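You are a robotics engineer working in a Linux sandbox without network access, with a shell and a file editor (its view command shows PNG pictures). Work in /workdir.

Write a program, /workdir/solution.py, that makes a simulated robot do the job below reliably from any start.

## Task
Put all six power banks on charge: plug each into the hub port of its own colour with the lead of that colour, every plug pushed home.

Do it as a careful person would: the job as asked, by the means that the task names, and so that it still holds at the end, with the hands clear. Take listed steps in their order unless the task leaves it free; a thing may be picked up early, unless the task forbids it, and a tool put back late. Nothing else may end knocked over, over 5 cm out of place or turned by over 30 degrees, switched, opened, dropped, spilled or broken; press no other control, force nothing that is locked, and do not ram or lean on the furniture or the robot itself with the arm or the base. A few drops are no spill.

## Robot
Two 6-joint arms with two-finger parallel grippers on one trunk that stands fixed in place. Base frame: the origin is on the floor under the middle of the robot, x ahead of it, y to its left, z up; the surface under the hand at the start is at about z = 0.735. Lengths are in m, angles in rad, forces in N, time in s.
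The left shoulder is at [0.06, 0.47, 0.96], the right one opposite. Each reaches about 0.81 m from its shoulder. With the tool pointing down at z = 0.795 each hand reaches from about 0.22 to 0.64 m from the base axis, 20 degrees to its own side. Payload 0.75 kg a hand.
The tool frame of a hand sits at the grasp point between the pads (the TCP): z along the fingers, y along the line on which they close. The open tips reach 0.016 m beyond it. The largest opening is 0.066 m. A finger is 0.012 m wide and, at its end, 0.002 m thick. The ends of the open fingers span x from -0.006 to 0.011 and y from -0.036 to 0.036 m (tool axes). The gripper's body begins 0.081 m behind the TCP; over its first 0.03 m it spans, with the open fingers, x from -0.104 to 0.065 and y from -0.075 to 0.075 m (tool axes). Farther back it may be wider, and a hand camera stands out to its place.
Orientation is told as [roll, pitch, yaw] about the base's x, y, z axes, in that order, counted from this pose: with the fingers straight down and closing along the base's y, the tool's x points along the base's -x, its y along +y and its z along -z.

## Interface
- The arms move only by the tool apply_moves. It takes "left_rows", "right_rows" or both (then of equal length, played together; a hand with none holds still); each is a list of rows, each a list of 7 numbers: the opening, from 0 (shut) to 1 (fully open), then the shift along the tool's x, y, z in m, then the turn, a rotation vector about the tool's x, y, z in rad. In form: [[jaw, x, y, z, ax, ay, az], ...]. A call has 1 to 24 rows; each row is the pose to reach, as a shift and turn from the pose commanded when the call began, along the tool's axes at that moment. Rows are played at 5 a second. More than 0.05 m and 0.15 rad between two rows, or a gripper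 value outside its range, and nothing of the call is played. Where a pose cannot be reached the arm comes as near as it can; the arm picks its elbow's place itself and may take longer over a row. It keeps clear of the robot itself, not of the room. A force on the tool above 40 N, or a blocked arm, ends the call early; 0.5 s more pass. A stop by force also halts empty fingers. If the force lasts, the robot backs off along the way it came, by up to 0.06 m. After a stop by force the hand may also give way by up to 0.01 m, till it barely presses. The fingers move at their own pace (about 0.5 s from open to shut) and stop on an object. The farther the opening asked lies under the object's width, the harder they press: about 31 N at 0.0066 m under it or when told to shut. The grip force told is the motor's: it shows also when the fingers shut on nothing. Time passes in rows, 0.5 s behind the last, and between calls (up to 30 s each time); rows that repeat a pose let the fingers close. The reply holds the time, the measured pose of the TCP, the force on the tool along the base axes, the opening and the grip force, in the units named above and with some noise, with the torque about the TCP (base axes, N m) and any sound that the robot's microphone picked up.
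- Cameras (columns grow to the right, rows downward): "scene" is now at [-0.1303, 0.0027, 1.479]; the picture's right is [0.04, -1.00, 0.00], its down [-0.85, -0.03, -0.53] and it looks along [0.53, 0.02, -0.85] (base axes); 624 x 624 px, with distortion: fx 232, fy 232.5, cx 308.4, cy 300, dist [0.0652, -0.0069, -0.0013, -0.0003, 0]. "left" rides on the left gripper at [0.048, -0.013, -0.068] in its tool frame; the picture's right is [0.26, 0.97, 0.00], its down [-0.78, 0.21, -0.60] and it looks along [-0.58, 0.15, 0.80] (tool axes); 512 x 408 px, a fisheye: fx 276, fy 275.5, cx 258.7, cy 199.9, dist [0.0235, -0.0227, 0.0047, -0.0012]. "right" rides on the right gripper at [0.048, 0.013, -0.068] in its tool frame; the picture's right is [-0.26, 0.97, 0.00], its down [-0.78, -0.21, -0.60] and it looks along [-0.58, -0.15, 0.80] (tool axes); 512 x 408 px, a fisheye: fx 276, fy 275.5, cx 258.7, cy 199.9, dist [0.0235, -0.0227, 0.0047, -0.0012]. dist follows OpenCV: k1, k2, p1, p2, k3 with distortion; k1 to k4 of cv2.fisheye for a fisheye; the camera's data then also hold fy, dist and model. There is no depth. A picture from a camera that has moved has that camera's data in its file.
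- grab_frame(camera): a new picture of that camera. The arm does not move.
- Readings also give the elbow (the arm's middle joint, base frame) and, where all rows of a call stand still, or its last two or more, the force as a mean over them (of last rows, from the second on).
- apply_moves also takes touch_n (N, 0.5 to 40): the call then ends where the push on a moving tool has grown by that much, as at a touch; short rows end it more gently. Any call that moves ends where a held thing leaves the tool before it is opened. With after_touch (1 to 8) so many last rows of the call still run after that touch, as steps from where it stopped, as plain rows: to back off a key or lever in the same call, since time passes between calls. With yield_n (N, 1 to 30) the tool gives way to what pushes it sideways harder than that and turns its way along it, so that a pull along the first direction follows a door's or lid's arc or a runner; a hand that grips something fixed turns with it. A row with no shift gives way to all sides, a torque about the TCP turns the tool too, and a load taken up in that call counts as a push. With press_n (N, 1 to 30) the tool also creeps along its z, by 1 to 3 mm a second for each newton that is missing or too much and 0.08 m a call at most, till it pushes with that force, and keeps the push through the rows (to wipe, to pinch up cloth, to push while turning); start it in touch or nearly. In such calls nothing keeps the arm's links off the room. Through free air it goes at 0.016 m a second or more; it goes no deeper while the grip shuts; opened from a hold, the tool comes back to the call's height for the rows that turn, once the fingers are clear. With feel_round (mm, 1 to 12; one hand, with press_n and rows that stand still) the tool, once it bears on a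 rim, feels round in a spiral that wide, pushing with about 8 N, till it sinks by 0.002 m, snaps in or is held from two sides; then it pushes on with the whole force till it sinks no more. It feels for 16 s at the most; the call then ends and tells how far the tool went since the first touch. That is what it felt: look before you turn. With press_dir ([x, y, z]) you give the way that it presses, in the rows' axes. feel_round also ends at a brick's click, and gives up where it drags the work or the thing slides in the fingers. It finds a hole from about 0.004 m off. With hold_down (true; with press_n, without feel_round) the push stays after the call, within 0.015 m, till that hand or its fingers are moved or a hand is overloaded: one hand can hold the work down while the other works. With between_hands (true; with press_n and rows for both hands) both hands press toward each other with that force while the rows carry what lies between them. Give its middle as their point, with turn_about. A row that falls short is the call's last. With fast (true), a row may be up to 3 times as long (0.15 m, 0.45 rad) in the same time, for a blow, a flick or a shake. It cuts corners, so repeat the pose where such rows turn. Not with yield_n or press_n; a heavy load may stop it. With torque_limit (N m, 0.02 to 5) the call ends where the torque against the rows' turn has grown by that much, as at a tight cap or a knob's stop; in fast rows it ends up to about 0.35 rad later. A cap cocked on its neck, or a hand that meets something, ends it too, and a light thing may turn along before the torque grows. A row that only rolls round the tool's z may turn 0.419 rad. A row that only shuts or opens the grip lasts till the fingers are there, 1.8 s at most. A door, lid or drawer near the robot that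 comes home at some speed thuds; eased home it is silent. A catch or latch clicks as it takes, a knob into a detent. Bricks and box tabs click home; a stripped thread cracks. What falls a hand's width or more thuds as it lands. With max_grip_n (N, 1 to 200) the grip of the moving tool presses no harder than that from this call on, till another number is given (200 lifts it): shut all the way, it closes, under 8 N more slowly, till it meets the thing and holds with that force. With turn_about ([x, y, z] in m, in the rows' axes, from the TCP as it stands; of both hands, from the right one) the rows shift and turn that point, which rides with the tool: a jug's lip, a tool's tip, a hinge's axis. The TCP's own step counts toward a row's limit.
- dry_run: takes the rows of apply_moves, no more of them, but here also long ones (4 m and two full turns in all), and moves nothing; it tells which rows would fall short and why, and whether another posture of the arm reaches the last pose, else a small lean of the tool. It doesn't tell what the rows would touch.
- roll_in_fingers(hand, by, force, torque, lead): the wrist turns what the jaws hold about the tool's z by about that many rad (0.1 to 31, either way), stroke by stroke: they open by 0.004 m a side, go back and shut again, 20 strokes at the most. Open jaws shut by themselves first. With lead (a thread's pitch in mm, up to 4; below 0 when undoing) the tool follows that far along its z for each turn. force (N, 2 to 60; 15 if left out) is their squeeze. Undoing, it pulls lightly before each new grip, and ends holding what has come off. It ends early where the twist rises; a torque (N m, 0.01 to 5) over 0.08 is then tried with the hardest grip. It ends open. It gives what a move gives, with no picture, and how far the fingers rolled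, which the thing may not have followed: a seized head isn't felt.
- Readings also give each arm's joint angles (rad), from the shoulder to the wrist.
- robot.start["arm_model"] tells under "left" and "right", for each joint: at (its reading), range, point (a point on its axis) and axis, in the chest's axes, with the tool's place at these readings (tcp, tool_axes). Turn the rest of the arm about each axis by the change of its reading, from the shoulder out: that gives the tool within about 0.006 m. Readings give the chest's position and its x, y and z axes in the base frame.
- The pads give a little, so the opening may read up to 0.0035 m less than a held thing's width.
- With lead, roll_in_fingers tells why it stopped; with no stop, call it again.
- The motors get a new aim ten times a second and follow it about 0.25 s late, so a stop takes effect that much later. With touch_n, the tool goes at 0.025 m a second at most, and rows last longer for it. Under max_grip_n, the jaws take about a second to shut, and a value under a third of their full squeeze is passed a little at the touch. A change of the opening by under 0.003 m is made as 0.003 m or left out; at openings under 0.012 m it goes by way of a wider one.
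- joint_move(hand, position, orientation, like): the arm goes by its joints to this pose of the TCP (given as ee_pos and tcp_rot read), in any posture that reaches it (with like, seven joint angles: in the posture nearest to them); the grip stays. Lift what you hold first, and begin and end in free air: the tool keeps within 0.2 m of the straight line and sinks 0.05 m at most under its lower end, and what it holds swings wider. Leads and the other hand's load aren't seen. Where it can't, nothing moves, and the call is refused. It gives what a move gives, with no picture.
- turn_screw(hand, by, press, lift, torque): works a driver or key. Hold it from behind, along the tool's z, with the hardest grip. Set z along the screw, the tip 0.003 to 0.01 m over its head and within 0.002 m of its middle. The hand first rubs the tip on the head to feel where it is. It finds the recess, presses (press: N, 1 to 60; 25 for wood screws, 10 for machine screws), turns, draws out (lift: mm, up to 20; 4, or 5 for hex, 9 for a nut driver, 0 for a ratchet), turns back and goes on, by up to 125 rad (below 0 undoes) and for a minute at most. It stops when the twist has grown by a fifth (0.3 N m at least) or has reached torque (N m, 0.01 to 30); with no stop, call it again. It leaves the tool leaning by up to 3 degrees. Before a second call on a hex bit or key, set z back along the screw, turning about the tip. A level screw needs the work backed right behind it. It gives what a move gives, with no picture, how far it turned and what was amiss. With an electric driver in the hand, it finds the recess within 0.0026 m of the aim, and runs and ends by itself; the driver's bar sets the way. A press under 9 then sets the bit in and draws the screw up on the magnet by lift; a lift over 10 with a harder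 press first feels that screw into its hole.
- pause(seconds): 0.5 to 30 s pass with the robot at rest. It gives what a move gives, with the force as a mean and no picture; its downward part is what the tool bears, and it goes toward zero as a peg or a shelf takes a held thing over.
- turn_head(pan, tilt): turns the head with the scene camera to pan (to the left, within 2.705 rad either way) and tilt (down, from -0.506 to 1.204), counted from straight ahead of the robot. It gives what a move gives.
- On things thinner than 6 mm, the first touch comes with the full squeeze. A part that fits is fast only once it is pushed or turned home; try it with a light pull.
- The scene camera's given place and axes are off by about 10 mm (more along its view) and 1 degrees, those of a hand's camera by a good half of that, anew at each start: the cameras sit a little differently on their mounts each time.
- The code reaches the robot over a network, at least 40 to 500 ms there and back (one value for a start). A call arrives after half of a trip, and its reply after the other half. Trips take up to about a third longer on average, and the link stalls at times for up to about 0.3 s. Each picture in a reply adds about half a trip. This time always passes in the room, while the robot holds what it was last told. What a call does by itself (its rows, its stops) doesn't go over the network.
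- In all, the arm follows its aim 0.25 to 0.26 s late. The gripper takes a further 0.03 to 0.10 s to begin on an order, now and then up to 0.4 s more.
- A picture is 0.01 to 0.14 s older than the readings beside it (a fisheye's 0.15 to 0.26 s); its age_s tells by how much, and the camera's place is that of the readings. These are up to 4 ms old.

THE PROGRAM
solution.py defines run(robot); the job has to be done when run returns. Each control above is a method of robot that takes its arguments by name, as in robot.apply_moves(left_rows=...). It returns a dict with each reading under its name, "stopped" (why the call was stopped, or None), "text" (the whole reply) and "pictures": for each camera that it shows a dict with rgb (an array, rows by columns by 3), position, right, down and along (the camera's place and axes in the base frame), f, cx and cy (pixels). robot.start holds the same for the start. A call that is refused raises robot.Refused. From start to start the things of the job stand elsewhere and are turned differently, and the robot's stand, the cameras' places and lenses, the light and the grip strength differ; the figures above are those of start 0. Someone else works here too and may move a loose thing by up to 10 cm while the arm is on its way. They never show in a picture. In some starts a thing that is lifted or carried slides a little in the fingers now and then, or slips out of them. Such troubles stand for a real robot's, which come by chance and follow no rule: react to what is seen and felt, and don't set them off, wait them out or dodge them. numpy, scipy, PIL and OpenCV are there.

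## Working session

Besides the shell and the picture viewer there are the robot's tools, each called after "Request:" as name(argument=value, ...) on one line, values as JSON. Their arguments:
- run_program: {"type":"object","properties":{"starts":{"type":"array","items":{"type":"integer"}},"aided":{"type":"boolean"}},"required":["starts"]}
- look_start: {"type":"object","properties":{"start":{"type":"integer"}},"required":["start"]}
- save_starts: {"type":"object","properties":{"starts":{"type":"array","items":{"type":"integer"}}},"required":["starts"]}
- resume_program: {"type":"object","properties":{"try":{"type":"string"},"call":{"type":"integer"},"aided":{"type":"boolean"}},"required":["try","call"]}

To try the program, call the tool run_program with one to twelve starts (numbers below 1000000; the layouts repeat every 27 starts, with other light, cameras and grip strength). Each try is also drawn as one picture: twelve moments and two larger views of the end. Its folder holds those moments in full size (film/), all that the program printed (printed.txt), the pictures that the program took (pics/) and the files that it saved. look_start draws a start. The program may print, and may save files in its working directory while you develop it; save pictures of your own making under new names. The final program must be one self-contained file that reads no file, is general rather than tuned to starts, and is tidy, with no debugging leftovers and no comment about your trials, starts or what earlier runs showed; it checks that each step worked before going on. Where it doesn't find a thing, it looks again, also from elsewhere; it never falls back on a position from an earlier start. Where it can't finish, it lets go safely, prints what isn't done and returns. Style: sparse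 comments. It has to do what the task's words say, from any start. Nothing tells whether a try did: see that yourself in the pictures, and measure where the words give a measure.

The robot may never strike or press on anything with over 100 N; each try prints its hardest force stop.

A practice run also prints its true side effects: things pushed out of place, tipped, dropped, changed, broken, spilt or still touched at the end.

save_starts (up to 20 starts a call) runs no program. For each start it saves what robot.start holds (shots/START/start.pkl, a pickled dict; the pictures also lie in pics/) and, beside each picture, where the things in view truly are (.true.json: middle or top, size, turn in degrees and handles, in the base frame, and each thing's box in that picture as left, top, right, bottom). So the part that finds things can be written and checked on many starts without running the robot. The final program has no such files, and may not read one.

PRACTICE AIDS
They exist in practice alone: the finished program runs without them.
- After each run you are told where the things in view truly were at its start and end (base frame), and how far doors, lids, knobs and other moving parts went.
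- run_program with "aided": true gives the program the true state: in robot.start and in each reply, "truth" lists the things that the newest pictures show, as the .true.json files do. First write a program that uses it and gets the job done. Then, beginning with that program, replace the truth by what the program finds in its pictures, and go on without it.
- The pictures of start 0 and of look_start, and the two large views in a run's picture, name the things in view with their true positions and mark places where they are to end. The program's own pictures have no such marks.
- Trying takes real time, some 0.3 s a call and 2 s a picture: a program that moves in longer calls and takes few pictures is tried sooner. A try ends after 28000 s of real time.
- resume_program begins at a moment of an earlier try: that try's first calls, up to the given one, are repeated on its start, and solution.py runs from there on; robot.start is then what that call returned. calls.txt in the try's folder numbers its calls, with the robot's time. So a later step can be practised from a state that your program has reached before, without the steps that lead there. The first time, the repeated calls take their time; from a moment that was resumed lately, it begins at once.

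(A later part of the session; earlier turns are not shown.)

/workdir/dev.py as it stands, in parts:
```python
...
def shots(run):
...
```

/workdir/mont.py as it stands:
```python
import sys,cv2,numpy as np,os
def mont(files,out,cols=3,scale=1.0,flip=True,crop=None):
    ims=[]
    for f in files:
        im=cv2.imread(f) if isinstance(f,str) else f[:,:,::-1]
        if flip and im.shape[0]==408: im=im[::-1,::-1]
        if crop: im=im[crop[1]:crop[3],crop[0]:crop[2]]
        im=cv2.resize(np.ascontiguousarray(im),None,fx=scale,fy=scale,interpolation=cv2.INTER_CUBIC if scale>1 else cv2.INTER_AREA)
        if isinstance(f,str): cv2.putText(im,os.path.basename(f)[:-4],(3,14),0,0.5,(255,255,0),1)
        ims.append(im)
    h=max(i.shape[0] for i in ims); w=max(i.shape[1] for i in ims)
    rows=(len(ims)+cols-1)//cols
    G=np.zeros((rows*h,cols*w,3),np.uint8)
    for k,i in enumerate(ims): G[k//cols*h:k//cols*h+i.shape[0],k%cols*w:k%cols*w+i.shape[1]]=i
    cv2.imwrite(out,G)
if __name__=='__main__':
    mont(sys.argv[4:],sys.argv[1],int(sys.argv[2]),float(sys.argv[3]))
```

```bash
cd /workdir; cat src/d_arm.py src/e_room.py
```

```text
# ---------------------------------------------------------------- the arms

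JOINTS = [0, 1, 3, 4, 5, 6]
FULL = 0.066
STIFFNESS = np.array([72, 240, 225, 58, 124, 10.0])


def between(A, B, t):
    return pose(A[:3, 3] + t * (B[:3, 3] - A[:3, 3]), A[:3, :3] @ rot(t * rotvec(A[:3, :3].T @ B[:3, :3])))


def steps(A, B, shift, turn):
    d = untwist(inv(A) @ B)
    n = int(max(1, np.ceil(norm(d[:3]) / shift), np.ceil(norm(d[3:]) / turn)))
    return [between(A, B, (k + 1) / n) for k in range(n)]


def gap(A, B):
    """The shift and the turn from one pose to another, along the base's axes."""
    return np.r_[B[:3, 3] - A[:3, 3], rotvec(B[:3, :3] @ A[:3, :3].T)]


def upright(p, yaw=0.0, tilt=0.0):
    """A tool pose with the fingers pointing down, leaning forward by `tilt`."""
    return pose(p, rot((0, 0, yaw)) @ rot((0, -tilt, 0)) @ DOWN)


def trace(poses, shift, turn):
    return [T for A, B in zip(poses, poses[1:]) for T in steps(A, B, shift, turn)]


class Snag(Exception):
    """A step did not work."""


class Turned(Snag):
    """A plug has swung round between the pads."""


class Hidden(Snag):
    """A picture shows too little of the hub."""


class Arm:
    """One arm.  Poses given to it are true ones; `skew` and `shift` tell how its readings differ from them."""

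    def __init__(self, robot, hand):
        self.robot, self.hand, self.side = robot, hand, 1 if hand == "left" else -1
        start = robot.start
        model = start["arm_model"][hand]
        chest = pose(start["chest position"], np.array(start["chest axes"]).T)
        self.zero, self.range = np.array(model["at"])[JOINTS], np.array(model["range"])[JOINTS]
        self.points = put(chest, np.array(model["point"])[JOINTS])
        self.axes = np.array(model["axis"])[JOINTS] @ chest[:3, :3].T
        self.axes /= np.linalg.norm(self.axes, axis=1, keepdims=True)
        self.rest = chest @ pose(model["tcp"], Rotation.from_matrix(np.array(model["tool_axes"]).T).as_matrix())
        self.skew, self.shift, self.mount, self.jaw = np.eye(3), np.zeros(3), None, 1.0
        # By how much each joint trails its command when it last went down (row 0) or up (row 1).
        self.lags = np.array([[3, 26, 9, 0, 0, 0], [-4, 4, 0, 0, 0, 0]]) * 1e-3
        self.snaps, self.other = 0, None
        self.note(start)
        self.aim, self.lag, self.adrift = self.read, np.zeros(6), False

    def reading(self, reply):
        return pose(reply[self.hand + "_ee_pos"], Rotation.from_euler("xyz", reply[self.hand + "_tcp_rot"]).as_matrix() @ DOWN)

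    def note(self, reply):
        of = lambda name: reply[self.hand + "_" + name]
        self.read, self.width = self.reading(reply), of("width")
        self.snaps += "snap" in reply.get("text", "")
        self.force = np.array(reply.get(self.hand + "_mean force", of("ft_force")))
        q = np.array(of("joint angles"))[JOINTS]
        T, J = self.forward(q)
        weight = np.repeat([100.0, 3.0], 3)
        self.q = q + np.linalg.solve(J.T @ (weight[:, None] * J) + np.eye(6), J.T @ (weight * gap(T, self.read)))

    @property
    def tool(self):
        return pose(self.read[:3, 3] + self.shift, self.skew @ self.read[:3, :3])

    def as_read(self, T):
        return pose(T[:3, 3] - self.shift, self.skew.T @ T[:3, :3])

    def forward(self, q):
        """The tool's pose at these joint angles, and its Jacobian."""
        T, axes, points = np.eye(4), [], []
        for angle, point, axis in zip(q - self.zero, self.points, self.axes):
            axes.append(T[:3, :3] @ axis)
            points.append(put(T, point))
            R = rot(axis * angle)
            T = T @ pose(point - R @ point, R)
        T = T @ self.rest
        return T, np.vstack([np.cross(axes, T[:3, 3] - np.array(points)).T, np.array(axes).T])

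    def solve(self, goal, q):
        """Joint angles near q for a pose as read, and whether they reach it."""
        for _ in range(25):
            T, J = self.forward(q)
            miss = gap(T, goal)
            if norm(miss) < 2e-5:
                break
            step = np.linalg.solve(J.T @ J + 1e-5 * np.eye(6), J.T @ miss)
            q = np.clip(q + step / max(1, norm(step) / 0.4), *self.range.T)
        return q, norm(miss) < 1e-3

    def strain(self, poses):
        """How near each pose takes the arm to its limits: 0 at ease, 1 at a limit, at the robot's body or where the wrist would flip."""
        T, read = np.array(poses), np.array(poses)
        read[:, :3, :3], read[:, :3, 3] = self.skew.T @ T[:, :3, :3], T[:, :3, 3] - self.shift
        R, shoulder, elbow, wrist = read[:, :3, :3], *self.points[[1, 2, 4]]
        w = read[:, :3, 3] - norm(self.rest[:3, 3] - wrist) * R[:, :, 2] - shoulder
        a, b, d = norm(elbow - shoulder), norm(wrist - elbow), np.linalg.norm(w, axis=1)
        rise = np.arcsin(w[:, 2] / d)
        upper = rise + np.arccos(np.clip((a * a + d * d - b * b) / (2 * a * d), -1, 1))
        fore = rise - np.arccos(np.clip((b * b + d * d - a * a) / (2 * b * d), -1, 1))
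        F = Rotation.from_euler("ZY", np.c_[np.arctan2(w[:, 1], w[:, 0]), -fore]).as_matrix()
        M = F.transpose(0, 2, 1) @ R[:, :, ::-1] * (1, 1, -1)
        twisted, bent, rolled = np.arctan2(M[:, 1, 0], -M[:, 2, 0]), np.arccos(np.clip(M[:, 0, 0], -1, 1)), np.arctan2(M[:, 0, 1], M[:, 0, 2])
        limits = ((d, a + b - 0.07, a + b - 0.006), (d, 0.2, 0.12), (upper, 0.3, 0.17), (bent, 0.5, 0.15), (bent, 1.9, 2.15),
                  (abs(twisted), 1.3, 2.5), (abs(rolled), 2.6, 2.97), (np.minimum(body_gap(T), body_gap(read)), 0.02, 0.004))
        return np.max([np.maximum((value - easy) / (end - easy), 0) for value, easy, end in limits], 0)

    def rows(self, aims, jaw):
        return [[float(jaw), *map(float, untwist(inv(self.aim) @ T))] for T in aims]

    def play(self, aims, jaw=None, **how):
        """Plays commanded poses, held off the robot's body, where the robot would alter them without telling."""
        self.jaw = self.jaw if jaw is None else min(1.0, jaw / FULL)
        for _ in range(2):
            aims = [moved(T, shift * EX) for T, shift in zip(aims, np.clip(0.004 - body_gap(np.array(aims)), 0, 0.005))]
        aims = trace([self.aim] + aims, 0.048, 0.145)
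        for k in range(0, len(aims), 24):
            part = aims[k:k + 24]
            reply = self.robot.apply_moves(**{self.hand + "_rows": self.rows(part, self.jaw)}, **how)
            self.reply = reply  #D
            self.note(reply)
            if reply["stopped"]:
                self.other.note(reply)
                self.other.halt()
            if reply["stopped"] or "out of reach" in reply["text"]:
                self.halt()
                log('   SHORT', txt(self))  #D
                raise Snag(f"the {self.hand} hand was stopped")
            self.aim = part[-1]
            self.lag = self.q - self.solve(self.aim, self.q)[0]

    def halt(self):
        """After a stop the robot's own aim is only roughly known, till the next move by the joints."""
        self.aim, self.lag, self.adrift = self.read, np.zeros(6), True

    def move(self, *goals, jaw=None, step=0.03, rest=1, **how):
        """Goes through the poses in straight lines, each joint's command leading by what its friction takes."""
        path = trace([self.read] + [self.as_read(G) for G in goals], step, 3.5 * step)
        q, q0, lag, way, aims = self.q, self.q, self.lag, np.full(6, -1), []
        anchor = q
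        for T in path:
            q = self.solve(T, q)[0]
            going = abs(q - anchor) > 6e-4
            way, anchor = np.where(going, q > anchor, way), np.where(going, q, anchor)
            lag = np.where(way < 0, lag, self.lags[way, range(6)])
            aims.append(self.forward(q - lag)[0])
        self.play(aims + aims[-1:] * rest, jaw, **how)
        for j in np.flatnonzero(way[:3] >= 0):
            change = 0.7 * np.clip(self.lag[j] - lag[j], -0.02, 0.02)
            self.lags[way[j], j] += change
            self.lags[1 - way[j], j] += change * ramp(norm(q - q0), 0.03, 0.3) * 0.5
        self.lags[0] = np.maximum(self.lags[0], self.lags[1])

    def settle(self, goal, within, blocked=1.0, **how):
        """Goes to a pose, a second time if need be; a hand that comes to rest on something takes its weight off again."""
        for _ in range(2):
            self.move(goal, **how)
            miss = norm(self.tool[:3, 3] - goal[:3, 3])
            if miss > blocked:
                raise Snag(f"something is in the way of the {self.hand} hand")
            if self.force[2] > 11:
                return self.move(moved(self.tool, 0.0007 * EZ))
            if miss < within:
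                return

    def sink(self, depth):
        """Goes on down in small steps till the fingertips bear on something, but only lightly."""
        for _ in range(round(depth / 0.0015) * (self.force[2] < 9)):
            height = self.read[2, 3]
            self.play([moved(self.aim, -0.0015 * EZ)] * 2)
            if self.force[2] > (6.5 if height - self.read[2, 3] < 0.0006 else 11):
                break
        for _ in range(4):
            if self.force[2] > 11.5:
                self.play([moved(self.aim, 0.0008 * EZ)] * 2)

    def lean(self, T, force, lag):
        """Commands a pose as read, with the soft joints wound up so that the fingertips push with this force."""
        q = self.solve(T, self.q)[0]
        wound = self.forward(q)[1].T @ np.r_[force, np.cross(T[:3, :3] @ (0.013 * EZ), force)] / STIFFNESS - lag
        aim = self.forward(q + wound / max(1, abs(wound).max() / 0.119))[0]
        self.play(steps(self.aim, aim, 0.004, 1) + [aim] * 2)

    def swing(self, goal):
        """Goes by the joints through free air, into the posture that the arm began in."""
        T = self.as_read(goal)
        angles = Rotation.from_matrix(T[:3, :3] @ DOWN).as_euler("xyz")
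        like = np.insert(self.solve(T, self.zero)[0], 2, 0.0)
        self.note(self.robot.joint_move(hand=self.hand, position=T[:3, 3].tolist(), orientation=angles.tolist(), like=like.tolist()))
        self.aim, self.adrift = T, False
        self.lag = self.q - self.solve(T, self.q)[0]

    def open_to(self, width, **how):
        self.play([self.aim] * 2, width, **how)

    def look(self, margin=2):
        reply = self.robot.grab_frame(camera=self.hand)
        self.snaps += "snap" in reply["text"]
        pic = Picture(reply["pictures"][self.hand])
        if self.mount is not None:
            pic.cam = self.tool @ self.mount
            pic.hidden = finger_shadow(pic, self.mount, self.width, margin)
        return pic


# ---------------------------------------------------------------- room for the hand

HUB = (((0, -0.186, -0.02), (0.161, 0.186, 0.057)), ((0.04, -0.18, 0.05), (0.161, 0.18, 0.092)))
PLATFORM = ((-1, -1, 0.6), (0.171, 1, 0.83))
BALLS = np.array([(x, side * y, z, radius) for side in (1, -1) for x, y, z, radius in (
    (0.005, 0.034, 0.01, 0.009), (0.001, 0.034, -0.02, 0.022), (0.009, 0.045, -0.051, 0.024), (0.004, 0.06, -0.086, 0.022),
    (0.053, 0.012, -0.082, 0.013), (-0.085, 0, -0.1, 0.03), (0, 0, -0.14, 0.04))])
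Room = namedtuple("Room", "station plugs edge")


def lattice(lo, hi, spacing):
    return np.stack(np.meshgrid(*(np.linspace(a, b, int((b - a) / spacing) + 2) for a, b in zip(lo, hi))), -1).reshape(-1, 3)


def hand_points(width):
    """Points on the fingers, and points on the rest of the hand, in the tool's axes."""
    fingers = [finger_corner(width, side, which, z) for side in (1, -1) for which in ("front", "back", "front out", "back out")
               for z in np.linspace(TIP, -0.03, 6)]
    roots = lattice((-0.025, -width / 2 - 0.028, -0.06), (0.024, width / 2 + 0.028, -0.035), 0.02)
    bar = lattice((-0.04, -0.075, -0.15), (0.04, 0.075, -0.081), 0.03)
    spine = lattice((-0.104, -0.035, -0.17), (0.07, 0.035, -0.081), 0.035)
    camera = lattice((0.035, -0.035, -0.08), (0.07, 0.035, -0.06), 0.025)
    return np.array(fingers), np.vstack([roots, bar, spine, camera])


def box_gap(P, lo, hi):
    return np.linalg.norm(np.maximum(np.maximum(lo - P, P - hi), 0), axis=-1) + np.minimum(np.maximum(lo - P, P - hi).max(-1), 0)


def body_gap(poses):
    """For each tool pose, the distance of the fully open hand from the robot's platform and the feet of its arms."""
    P = put_all(poses, BALLS[:, :3])
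    foot = np.hypot(P[..., 0] - 0.06, abs(P[..., 1]) - 0.47) - np.interp(P[..., 2], (0.855, 0.96), (0.115, 0.065))
    return (np.minimum(box_gap(P, *PLATFORM), foot) - BALLS[:, 3]).min(1)


def plug_box(key):
    """The room that a plug in its port takes, down to what lies under it."""
    (x, y, z), (length, width, height) = port(key)[:3, 3], BODY[key[1]]
    return (x - length - BOOT[0] - 0.008, y - width / 2, z - 0.04), (x, y + width / 2, z + height / 2)


def clearance(poses, width, room):
    """For each tool pose, the hand's distance from the hub and its plugs, and but for the fingers from the table."""
    fingers, rest = (put_all(np.array(poses), P) for P in hand_points(width))
    points = np.concatenate([fingers, rest], 1)
    local = put(inv(room.station), points)
    gaps = [box_gap(local, *box).min(1) for box in HUB + tuple(map(plug_box, room.plugs))]
    return np.min(gaps + [rest[..., 2].min(1) - TABLE], 0)
```

```bash
cd /workdir; ls; ls -d */ | head -30; cat t_play.py; cat summ.py
```

```text
an1.py
an10.py
an11.py
an12.py
an13.py
an2.py
an3.py
an4.py
an5.py
an6.py
an7.py
an8.py
an9.py
ba0.py
ba1.py
ba2.py
ba3.py
ba4.py
build.py
cam.py
colstat.py
dev.py
e1.py
e2.py
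e3.py
e4.py
e5.py
e6.py
e7.py
ed.py
edge0.py
exp1.py
exp2.py
exp3.py
exp4.py
exp5.py
exp6.py
final.py
fing0.py
fing1.py
fing2.py
kin.py
lay.py
lib0.py
lint.py
mont.py
pics
plat.py
res.py
runs
shots
solution.py
src
start0
summ.py
t_al.py
t_brace.py
t_brace2.py
t_close.py
t_cord.py
t_cord2.py
t_cord3.py
t_end.py
t_f.py
t_f2.py
t_ferry.py
t_g2.py
t_gl.py
t_gl2.py
t_gl3.py
t_guard.py
t_hold.py
t_hub.py
t_land.py
t_lay.py
t_line.py
t_lu.py
t_mask.py
t_near.py
t_out.py
t_ov.py
t_ov2.py
t_ov3.py
t_ov4.py
t_ov5.py
t_pl.py
t_plan.py
t_plat.py
t_plat2.py
t_plat3.py
t_plat4.py
t_play.py
t_port.py
t_port2.py
t_post.py
t_side.py
t_slide.py
t_snd.py
t_st.py
t_stop.py
t_v.py
t_w.py
t_w2.py
t_w3.py
t_w4.py
t_w5.py
t_y.py
tmp
v1.py
w0.py
x_hair.py
x_plat.py
x_plat2.py
xferry.py
xlib.py
pics/
runs/
shots/
src/
start0/
tmp/
from dev import *
P=pickle.load(open(sorted(glob.glob('runs/'+sys.argv[1]+'*'))[0]+'/plays.pkl','rb'))
lo,hi=int(sys.argv[2]),int(sys.argv[3])
np.set_printoptions(precision=1,linewidth=250)
for p in P:
    if lo<=p['n']<=hi: print(p['n'],p['hand'][0],'read',p['read'][:3,3]*1e3,'z',p['read'][:3,2]*100,'aim',p['last'][-1][:3,3]*1e3,'F',p['force'],'q',np.array(p['raw'])*57.3,'lag',p['lag']*1e3)
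import sys,re,glob
def summ(f,only=False):
    out=[]; line=''; al=0; pushes=[]; gl=0
    def flush():
        nonlocal line,al,pushes
        if al: line+=' al%d'%al; al=0
        if pushes: line+=' push<%s,%s>%s'%(pushes[-1][0],pushes[-1][1],'*' if any(p[2] for p in pushes) else ''); pushes=[]
    for l in open(f):
        calls=re.findall(r'\[(\d+)\]',l); t=re.sub(r'^(\[\d+\])+','',l).strip()
        if calls: n=calls[-1]
        if t.startswith('PLAN'):
            m=re.match(r'PLAN (\w+) (\w+) plug cost (\S+) (\w+) (\S+) (\w+) (dock|\S)',t); line+='[%s] %s%s c%s %s %s%s%s:'%(n,m[2][0],m[1][0].upper(),m[3],m[4][0],m[5],' T'*(m[6]=='True'),'' if m[7]=='dock' else ' RELAY')
        elif t.startswith(('mid','near','open')): line+=' '+t[0]+(t.split()[1][1:] if t.split()[1][0]=='0' else '1')
        elif re.match(r'al\d',t):
            if pushes: flush()
            al+=1
        elif t.startswith('push'):
            m=re.match(r'push (\S+) \[ *(\S+)',t); pushes.append((m[1],m[2],'snap' in t))
        elif t.startswith('seat'):
            flush(); m=re.search(r'p (\d+) (\S+) \[ *(\S+)',t); line+=' seat(%s,%s,%s)'%(m[1],m[2],m[3])
        elif t.startswith(('HOME','STEP')):
            flush(); w=t.split(); out.append(line+' '+w[0]+' '+w[2][0]+w[1][0].upper()); line=''
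        elif t.startswith('EDGE') or 'ing again' in t or 'Traceback' in t or 'Error' in t or t.startswith('NOTE'):
            flush(); out.append(line+' !! [%s] '%n+t.replace('; trying again','')); line=''
        elif t.startswith(('TUG','AGAIN')): w=t.split(); line+='[%s] %s %s%s %s'%(n,w[0],w[2][0],w[1][0].upper(),' '.join(w[4:6]))
        elif t.startswith('FERRY'): line+='[%s] '%n+re.sub(r'\.\d?| (?= )','',t)
        elif t.startswith('line'): line+=' L'+t.split()[2]+t.split()[3][0]+' '
        elif t.startswith('tug'): line+=' '+' '.join(t.split()[2:6])
        elif t.startswith('CHECKED'): out.append(line+' '+t); line=''
        elif t.startswith('SHORT'): flush(); line+=' '+t[:70]
        elif t.startswith('RESULT'): out.append(t)
        if 'SLID' in t: line+=' SLID'
    for l in out:
        if not only or not re.search(r'^( L\w+ )*\[\d+\] \w\w c\S+ \w \S+: m\S+ n\S+ o\S+ al\d push<[^>]*>\* seat\([^)]*\) HOME',l): print(l)
if __name__=='__main__':
    only='-q' in sys.argv
    for a in sys.argv[1:]:
        for d in sorted(glob.glob('runs/'+a+('*' if '_' not in a else ''))): print('==',d[5:]); summ(d+'/printed.txt',only)
```

```bash
cd /workdir; ls runs/044_start99 | head; sed -n 286,299p runs/044_start99/calls.txt | cut -c1-400; grep -n "SHORT" -B4 -A3 runs/044_start99/printed.txt | cut -c1-600
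```

```text
calls.txt
film
film.png
pics
plays.pkl
printed.txt
shots.pkl
solution.py
286 546.7 s apply_moves
287 547.9 s apply_moves
288 549.0 s apply_moves
289 550.2 s apply_moves
290 551.4 s apply_moves
291 552.6 s apply_moves
292 553.8 s apply_moves
293 555.0 s apply_moves
294 556.1 s apply_moves
295 557.1 s apply_moves
296 558.7 s apply_moves
297 560.5 s apply_moves
298 562.4 s joint_move
299 563.4 s joint_move
161-  line green 53 True
162-   lies [146.5 317.    4. ] [  0.    0.  -31.6] 0.00 [124.3 284.6   4. ] [  0.    0.  -31.6] 0.00
163-  ferry cost 1.65 left 0 9 [-65. -48.   0.] [  0.    0.  -17.2] lean 0.00
164-FERRY green left 26 [-65. -48.] -17
165:[281]   SHORT ['stops so far: 1, the hardest at 40 N', 'stopped in row 1 (left hand): the force on the tool passed its limit at 40 N (the readings are from after the stop); the commanded pose is now the measured one']
166-the left hand was stopped; trying again
167-[301]   saw wide green plug 0.96 [629.1 323.6] -30
168-   saw narrow green plug 0.91 [607.9 290.4] -30
```

```bash
cd /workdir; python3 summ.py 044_start111; python3 summ.py 044_start99 -q
```

```text
== 044_start111
 !! [24] EDGE [200. 202.]
 L54T [45] FERRY red left 27 [-50 64] -0 -5,-1 0.72 width 1.5 SHORT ['stopped in row 2 (left hand): the held thing left the tool; th !! [47] the left hand was stopped
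 L54T [76] FERRY red left 27 [-50 64] -0 -6,-2 0.89 width 2.2 SHORT ['heard: thud', 'stopped in row 9 (left hand): the held thing le !! [78] the left hand was stopped
 L17F  L55T  L56T [114] rW c0.00 l 0.45: m1 n.88 o.61 SLID SLID SLID SLID SLID SLID al7 push<20.0,6.5> SHORT ['stops so far: 1, the hardest at 40 N', 'stopped in row 6 (left !! [164] the left hand was stopped
 L54F  L54F  L54F  L54F [191] rW c0.00 l 0.45: m.91 n.75 o.73 al2 push<14.0,11.2>* seat(61,1.00,-0.2) HOME rW
[239] TUG rN left 9 3,2 0.98 width 1.3 STEP rN
[266] rN c0.37 l 0.35: m1 n.96 o.92 SLID al2 push<16.0,8.4>* seat(50,1.00,0.5) HOME rN
 L55T [307] FERRY yellow left 27 [-50 23] -0 0,8 0.85 width 1.5 STEP yW
 L55T [332] yW c0.02 l 0.45: m1 n.88 o.83 al3 push<16.0,10.8>* seat(62,1.00,0.3) HOME yW
[377] yN c0.21 l 0.55: m1 n1 o1 al3 push<16.0,10.4>* seat(43,0.90,0.) HOME yN
 L55T [419] FERRY green left 27 [-50 -33] -0 -7,0 0.70 width 1.5 SHORT ['heard: thud', 'stops so far: 1, the hardest at 40 N', 'stopped !! [421] the left hand was stopped
 L54F  L50T [448] FERRY green left 26 [-50 -33] -0 -16,-25 0.61 width 2.2 STEP gW
 L56T [471] gN c0.00 r 0.45: m1 n.91 o.83 SLID SLID al4 push<16.0,7.3>* seat(47,0.96,0.2) HOME gN
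[507] gW c0.09 r 0.55: m.92 n.88 o.81 al2 push<16.0,13.3>* seat(55,0.96,0.4) HOME gW
 L54T [542] FERRY blue right 27 [-50 -89] -0 2,6 0.81 width 2.0 STEP bW
 L56T [568] bW c0.00 r 0.45: m.97 n.84 o.81 al5 push<18.0,9.9>* seat(60,1.00,0.4) HOME bW
[611] bN c0.00 r 0.45: m1 n.79 o.62 al2 push<18.0,9.>* seat(44,0.90,0.4) HOME bN
 L54T  !! [644] NOTE white is in the lane of pink
 L55T  !! [646] NOTE draw wide white plug 1.12 0.00 [ 36.1 -26.9] bend [ 195.3 -220.8  737. ]
 !! [646] NOTE draw narrow white plug 0.73 0.00 [ 47.5 -36.6] bend [ 195.3 -220.8  737. ]
[646] wN c0.73 r 0.45 RELAY: m.95 n.76 o.79 STEP wN
 L54T  !! [661] NOTE white is in the lane of pink
 L56T [663] FERRY white right 29 [ 10 -306] -17 -7,-6 0.88 width 2.0 STEP wW
 L53T [693] FERRY pink right 26 [ -50 -160] -0 8,5 0.98 width 2.0 STEP pW
 L56T [720] pW c0.00 r 0.45: m.93 n.86 o.81 al4 push<16.0,9.9>* seat(58,0.95,0.1) HOME pW
[765] pN c0.00 r 0.45: m.95 n.74 o.61 SLID al2 push<9.5,2.6> al4 push<14.0,7.7>* seat(49,0.98,0.4) HOME pN
 L55T [818] FERRY white right 27 [ -35 -246] -17 2,7 0.85 width 2.4 STEP wW
 L55T [841] wW c0.00 r 0.45: m.85 n.91 o.81 SLID al3 push<14.0,9.>* seat(58,0.88,-0.7) HOME wW
[882] wN c0.00 r 0.45: m.91 n.91 o.85 SLID al6 push<14.0,6.4>* seat(45,0.87,0.2) HOME wN
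 seat(63,1.00,-0.5) seat(51,0.98,0.4) seat(63,1.00,0.1) seat(42,0.86,-0.4) seat(50,0.78,0.4) seat(49,0.96,-0.2) seat(64,1.00,0.1) seat(49,0.96,-0.3) seat(64,1.00,-0.2) seat(51,1.00,0.2) seat(62,0.95,-0.6) seat(46,0.87,-0.5) CHECKED 12 951
RESULT 12 home; tries 24 missing
== 044_start99
 !! [26] EDGE [296. 296.]
 L53T [53] FERRY red left 26 [-50 64] -0 -1,-4 0.86 width 2.0 STEP rW
 L55T [169] FERRY yellow left 27 [-50 23] -0 -4,3 0.95 width 1.6 STEP yW
 L53T [279] FERRY green left 26 [-65 -48] -17 SHORT ['stops so far: 1, the hardest at 40 N', 'stopped in row 1 (left !! [281] the left hand was stopped
 L53T [301] FERRY green left 26 [-65 -48] -17 -3,-5 0.88 width 1.6 STEP gW
 L55T [406] FERRY blue right 27 [-80 -89] -0 -4,2 0.92 width 1.1 STEP bW
 L56T  !! [436] NOTE white is in the lane of blue
 L56T  !! [438] NOTE blue lies on white
 L56T [440] FERRY blue right 28 [ -80 -254] -0 -1,4 0.96 width 1.6 STEP bW
 L54T  !! [470] NOTE white is in the lane of blue
 L56T [472] FERRY white right 28 [ 10 -276] -0 -2,2 0.96 width 1.6 STEP wW
 L56T  !! [498] NOTE white lies on blue
 L56T [500] FERRY white right 27 [ 10 -276] -0 -3,5 0.94 width 1.6 STEP wW
 L56T  !! [526] NOTE white lies on blue
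 L56T [528] FERRY white right 26 [ 10 -276] -0 -3,4 0.93 width 1.6 STEP wW
 L56T  !! [553] NOTE white lies on blue
 L56T  !! [555] NOTE draw wide white plug 1.17 0.00 [59.3  9.3] bend [ 363.3 -296.6  737. ]
 !! [555] NOTE draw narrow white plug 2.37 0.00 [26.1 14.8] bend [ 363.3 -296.6  737. ]
[555] wW c1.17 r 0.25 RELAY: m.88 n.75 o.68 STEP wW
 L56T [572] FERRY blue right 28 [ -50 -104] -0 -2,2 0.96 width 1.1 STEP bW
 L55T [667] FERRY pink right 27 [ -50 -160] -0 -5,3 0.98 width 2.0 STEP pW
 L57T [773] FERRY white right 28 [ -65 -216] -17 -4,4 0.95 width 2.2 STEP wW
 seat(64,1.00,-0.1) seat(51,1.00,-0.4) seat(64,1.00,0.1) seat(50,1.00,-0.1) seat(64,1.00,-0.) seat(49,1.00,0.5) seat(49,1.00,0.1) seat(44,0.88,0.4) seat(60,1.00,-0.1) seat(49,0.96,0.2) seat(54,0.77,-0.2) seat(44,0.85,-1.4) CHECKED 12 901
RESULT 12 home; tries 25 missing
```

```bash
cd /workdir; python3 t_v.py 044_start99 278 279 281 301 303; cat t_v.py; grep -n "\[1[0-6][0-9]\]" runs/044_start111/printed.txt | sed -n 1,60p | cut -c1-260
```

```text
from dev import *
S=shots(sys.argv[1]); ns=[int(a) for a in sys.argv[2:]]
sheet(S,ns,'tmp/a.png',3,0.85)
57:[104]   saw wide red plug 0.61 [343.6  88.7] 5
64:[106]   saw narrow red plug 0.50 [298.6  50.3] -15
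70:[108]   saw wide red plug 0.90 [334.8  57.5] 5
73:[110]   saw wide red plug 0.80 [335.8  57.9] 5
82:[112]   saw wide red plug 0.76 [337.   58.7] 5
89:[114]   saw wide red plug 0.91 [334.7  58.1] 5
93:[116] mid 1.00 74 [333.8  57.6 738.3] [-31.    0.2   5.8]
94:[118] near 0.88 63 [324.1  57.2 737.7] [-30.8   2.3   5.4] 0.4
96:[123] open 0.61 43 [-5.3 -0.5 24.2] [  -4.2 -148.9  -20.2] width 0.0152
98:[126]  entry p 41 0.65 s 129 0.98 hold [-5.6  0.1 24.3] 29.0 tip [-34.2 -26.2  10.4] [ 1.6 -1.   1.2]
99:[129]  brace right [ 90.  -46.   86.4] [-38.3 150.    8.8] [-0.8  1.   0.2] [-2.5 -2.7 17.7]
100:[133]  down  p 41 0.65 s 98 1.00 hold [-5.7  0.2 24.3] 28.6 tip [-20.1   2.1  -2. ] [-0.  -0.4  0.4]
101:[135]  al0   p 44 0.72 SLID(0.63) s 96 0.96 hold [-7.5  0.1 24.3] 28.1 tip [-6.  -1.4 -2. ] [ 0.1 -0.6 -0.3]
102:[137]  al1   p 43 0.70 SLID(0.62) s 100 1.00 hold [-7.5 -0.1 23.3] 26.1 tip [-1.7 -0.8  1.3] [-0.3 -1.7 -0.2]
103:[139]  al2   p 44 0.71 s 91 1.00 hold [-7.9 -0.2 23. ] 25.0 tip [-0.1 -1.   0.5] [-0.2 -1.5 -0.4]
104:[141]  al3   p 43 0.68 SLID(0.61) s 96 1.00 hold [-5.1  0.1 23.5] 29.4 tip [-3.2 -1.  -1.9] [-0.2  4.   0.3]
105:[143]  al4   p 46 0.72 SLID(0.63) s 89 1.00 hold [-6.2  0.  22.3] 24.7 tip [-0.5  1.2  0.8] [ 0.4 -3.4 -0.2]
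106:[145]  al5   p 38 0.59 s 95 1.00 hold [-5.7 -0.  22.4] 25.1 tip [-0.8 -1.5  0.2] [-0.2 -0.5  0.3]
107:[147]  al6   p 48 0.72 SLID(0.67) s 90 1.00 hold [-6.6  0.  22.6] 22.2 tip [ 0.3 -0.3  0.4] [-0.  -3.   0.1]
112:[153]  end   p 43 0.64 s 88 1.00 hold [-6.4  0.  23. ] 22.4 tip [ 1.3 -1.1 -0.8] [-0.1 -2.5  0.7]
122:[164]  end   p 37 0.62 SLID(0.47) s 95 1.00 hold [-3.1  0.1 24.3] 34.5 tip [ 5.8  0.4 -3.2] [-0.2  9.3  0.3]Traceback (most recent call last):
  File "/workdir/t_v.py", line 3, in <module>
    sheet(S,ns,'tmp/a.png',3,0.85)
    ~~~~~^^^^^^^^^^^^^^^^^^^^^^^^^
  File "/workdir/dev.py", line 31, in sheet
    d=S[n]; p=getpic(d); im=d['rgb'].copy()
      ~^^^
KeyError: 278
```

View /workdir/tmp/a.png

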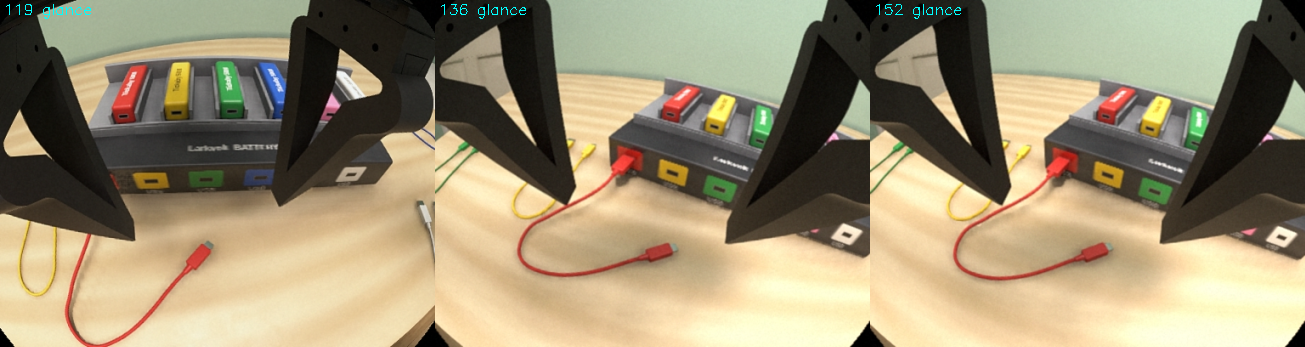

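```bash
cd /workdir; cat dev.py; python3 - <<'E'
from dev import *
S=shots('044_start99'); print([(n,S[n]['tag']) for n in S if 270<n<310])
S=shots('044_start111'); print([(n,S[n]['tag']) for n in S if 40<n<200])
E
sed -n 85,135p runs/044_start111/printed.txt | cut -c1-330
```

```text
import glob,pickle,json,sys,os
src=''.join(open(f).read() for f in sorted(glob.glob('/workdir/src/*.py')))
open('/workdir/tmp/all.py','w').write(src)
exec(compile(src,'/workdir/tmp/all.py','exec'))
def loadpic(path):
    d=json.load(open(path.replace('.png','.json'))); d['rgb']=cv2.imread(path)[:,:,::-1].copy(); return Picture(d)
from mont import mont
np.set_printoptions(suppress=True,linewidth=200,precision=3)
def topic(d):
    p=Picture(dict(rgb=d['rgb'],f=d['lens'][0][0],fy=d['lens'][0][1],cx=d['lens'][1][0],cy=d['lens'][1][1],dist=d['lens'][2],model='fisheye',position=d['cam'][:3,3],right=d['cam'][:3,0],down=d['cam'][:3,1],along=d['cam'][:3,2]))
    if d.get('mount') is not None: p.hidden=finger_shadow(p,d['mount'],d['width'],2)
    return p
def log(*a): print(*a)
def show(T): return '%s %s'%(T[:3,3]*1e3,rotvec(T)/DEG)
def shots(run):
    if isinstance(run,int): run=sorted(glob.glob('/workdir/runs/%03d_*'%run))[0]
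    elif not run.startswith('/'): run=sorted(glob.glob('/workdir/runs/'+run+'*'))[0]
    L=pickle.load(open(run+'/shots.pkl','rb')); out={}
    F=sorted([f for f in glob.glob(run+'/pics/*.png') if 'scene' not in f],key=lambda f:int(os.path.basename(f).split('_')[0]))[-len(L):]
    for d,f in zip(L,F):
        assert d['hand'] in os.path.basename(f)
        d['file']=f; out[d['n']]=d
    return out
def getpic(d):
    if 'rgb' not in d: d['rgb']=cv2.imread(d['file'])[:,:,::-1].copy()
    return topic(d)

def sheet(S,ns,out,cols=3,scale=0.8,crop=None,over=None):
    ims=[]
    for n in ns:
        d=S[n]; p=getpic(d); im=d['rgb'].copy()
        if over: im=over(d,p,im)
        im=np.ascontiguousarray(im[::-1,::-1])
        if crop: im=im[crop[1]:crop[3],crop[0]:crop[2]]
        im=cv2.resize(np.ascontiguousarray(im),None,fx=scale,fy=scale,interpolation=cv2.INTER_CUBIC if scale>1 else cv2.INTER_AREA)
        cv2.putText(im,'%d %s'%(n,d['tag']),(3,14),0,0.5,(0,255,255),1); ims.append(im)
    mont(ims,out,cols,1.0,flip=False)
[(276, 'seat'), (279, 'glance'), (281, 'hover'), (301, 'glance'), (303, 'hover')]
[(42, 'glance'), (45, 'glance'), (47, 'hover'), (76, 'glance'), (78, 'hover'), (104, 'glance'), (106, 'glance'), (108, 'glance'), (110, 'glance'), (112, 'glance'), (114, 'glance'), (116, 'mid'), (118, 'near'), (123, 'open'), (126, 'entry'), (129, 'brace'), (133, 'down'), (135, 'al0'), (137, 'al1'), (139, 'al2'), (141, 'al3'), (143, 'al4'), (145, 'al5'), (147, 'al6'), (153, 'end'), (164, 'end'), (177, 'glance'), (179, 'glance'), (181, 'glance'), (183, 'glance'), (185, 'glance'), (187, 'glance'), (189, 'glance'), (191, 'glance'), (193, 'mid'), (195, 'near'), (199, 'open')]
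   saw narrow red plug 0.51 [264.2  54.8] 165
   saw narrow yellow plug 0.90 [451.9 146.5] 10
  line red 56 True
   lies [-100.7  126.     4. ] [ 0.  0. 15.] 0.36 [-102.8  100.5    4. ] [  0.   0. -10.] 0.29
[114]   saw wide red plug 0.91 [334.7  58.1] 5
   saw narrow red plug 0.55 [296.6  50.7] 0
   saw narrow red plug 0.61 [262.6  54.6] 165
PLAN wide red plug cost 0.00 left 0.45 False dock from [-102.8  125.     4. ] [ 0.  0. 15.]
[116] mid 1.00 74 [333.8  57.6 738.3] [-31.    0.2   5.8]
[118] near 0.88 63 [324.1  57.2 737.7] [-30.8   2.3   5.4] 0.4
 down [0.2 1.3 1.4] [ 0.8  0.3 -3.6]
[123] open 0.61 43 [-5.3 -0.5 24.2] [  -4.2 -148.9  -20.2] width 0.0152
 carried [-4.3  9.   3.6] 0.0152
[126]  entry p 41 0.65 s 129 0.98 hold [-5.6  0.1 24.3] 29.0 tip [-34.2 -26.2  10.4] [ 1.6 -1.   1.2]
[129]  brace right [ 90.  -46.   86.4] [-38.3 150.    8.8] [-0.8  1.   0.2] [-2.5 -2.7 17.7]
[133]  down  p 41 0.65 s 98 1.00 hold [-5.7  0.2 24.3] 28.6 tip [-20.1   2.1  -2. ] [-0.  -0.4  0.4]
[135]  al0   p 44 0.72 SLID(0.63) s 96 0.96 hold [-7.5  0.1 24.3] 28.1 tip [-6.  -1.4 -2. ] [ 0.1 -0.6 -0.3]
[137]  al1   p 43 0.70 SLID(0.62) s 100 1.00 hold [-7.5 -0.1 23.3] 26.1 tip [-1.7 -0.8  1.3] [-0.3 -1.7 -0.2]
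[139]  al2   p 44 0.71 s 91 1.00 hold [-7.9 -0.2 23. ] 25.0 tip [-0.1 -1.   0.5] [-0.2 -1.5 -0.4]
[141]  al3   p 43 0.68 SLID(0.61) s 96 1.00 hold [-5.1  0.1 23.5] 29.4 tip [-3.2 -1.  -1.9] [-0.2  4.   0.3]
[143]  al4   p 46 0.72 SLID(0.63) s 89 1.00 hold [-6.2  0.  22.3] 24.7 tip [-0.5  1.2  0.8] [ 0.4 -3.4 -0.2]
[145]  al5   p 38 0.59 s 95 1.00 hold [-5.7 -0.  22.4] 25.1 tip [-0.8 -1.5  0.2] [-0.2 -0.5  0.3]
[147]  al6   p 48 0.72 SLID(0.67) s 90 1.00 hold [-6.6  0.  22.6] 22.2 tip [ 0.3 -0.3  0.4] [-0.  -3.   0.1]
   push 1.5 [ 0.9 -0.3  0.1] F [-11.5   9.1   3.9]
   push 4.0 [ 1.1 -0.3  0.2] F [-14.2   8.1   4.8]
   push 7.0 [ 1.3 -0.1  0.3] F [-17.6   9.4   4.9]
   push 9.5 [ 1.5 -0.1  0.3] F [-20.1   7.9   5.5]
[153]  end   p 43 0.64 s 88 1.00 hold [-6.4  0.  23. ] 22.4 tip [ 1.3 -1.1 -0.8] [-0.1 -2.5  0.7]
   push 1.5 [-0.1  0.1 -0.2] F [-6.2  3.   4.4]
   push 4.0 [-0.1  0.2 -0.3] F [-6.9  0.6  4. ]
   push 7.0 [-0.1  0.2 -0.1] F [-12.1   3.6   2.6]
   push 9.5 [ 0.   0.4 -0. ] F [-17.3   6.7   3.2]
   push 12.0 [ 0.7  0.6 -0. ] F [-18.1   4.5   4.6]
   push 14.0 [ 0.9  0.8 -0. ] F [-23.1   8.4   4.2]
   push 16.0 [1.3 1.1 0.2] F [-22.2   5.6   4.6]
   push 18.0 [2.1 1.5 0.4] F [-26.2   7.4   4.7]
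   push 20.0 [6.5 2.  2.8] F [-24.5   6.6   2.8]
[164]  end   p 37 0.62 SLID(0.47) s 95 1.00 hold [-3.1  0.1 24.3] 34.5 tip [ 5.8  0.4 -3.2] [-0.2  9.3  0.3]
   SHORT ['stops so far: 1, the hardest at 40 N', 'stopped in row 6 (left hand): the force on the tool passed its limit at 40 N (the readings are from after the stop); the commanded pose is now the measured one']
the left hand was stopped; trying again
[177]   saw wide red plug 0.73 [419.4  11.9] -15
   saw narrow yellow plug 0.94 [476.9 148.2] 10
   saw narrow white plug 0.45 [173.4 179.1] 95
  line red 54 False
[179]   saw wide red plug 0.71 [417.7  12.6] -15
   saw narrow yellow plug 0.29 [486.7 154.1] 25
  line red 54 False
[181]   saw wide red plug 0.85 [417.3  11.4] -15
   saw narrow yellow plug 0.92 [476.1 146.6] 5
   saw narrow yellow plug 0.32 [478.4 188.9] 20
  line red 54 False
```

```bash
cd /workdir; python3 t_v.py 044_start111 45 47 76 78 114 116 118 123 126 141 147 164; cp tmp/a.png tmp/b.png; python3 t_v.py 044_start99 279 281 303
```

```text
(no output)
```

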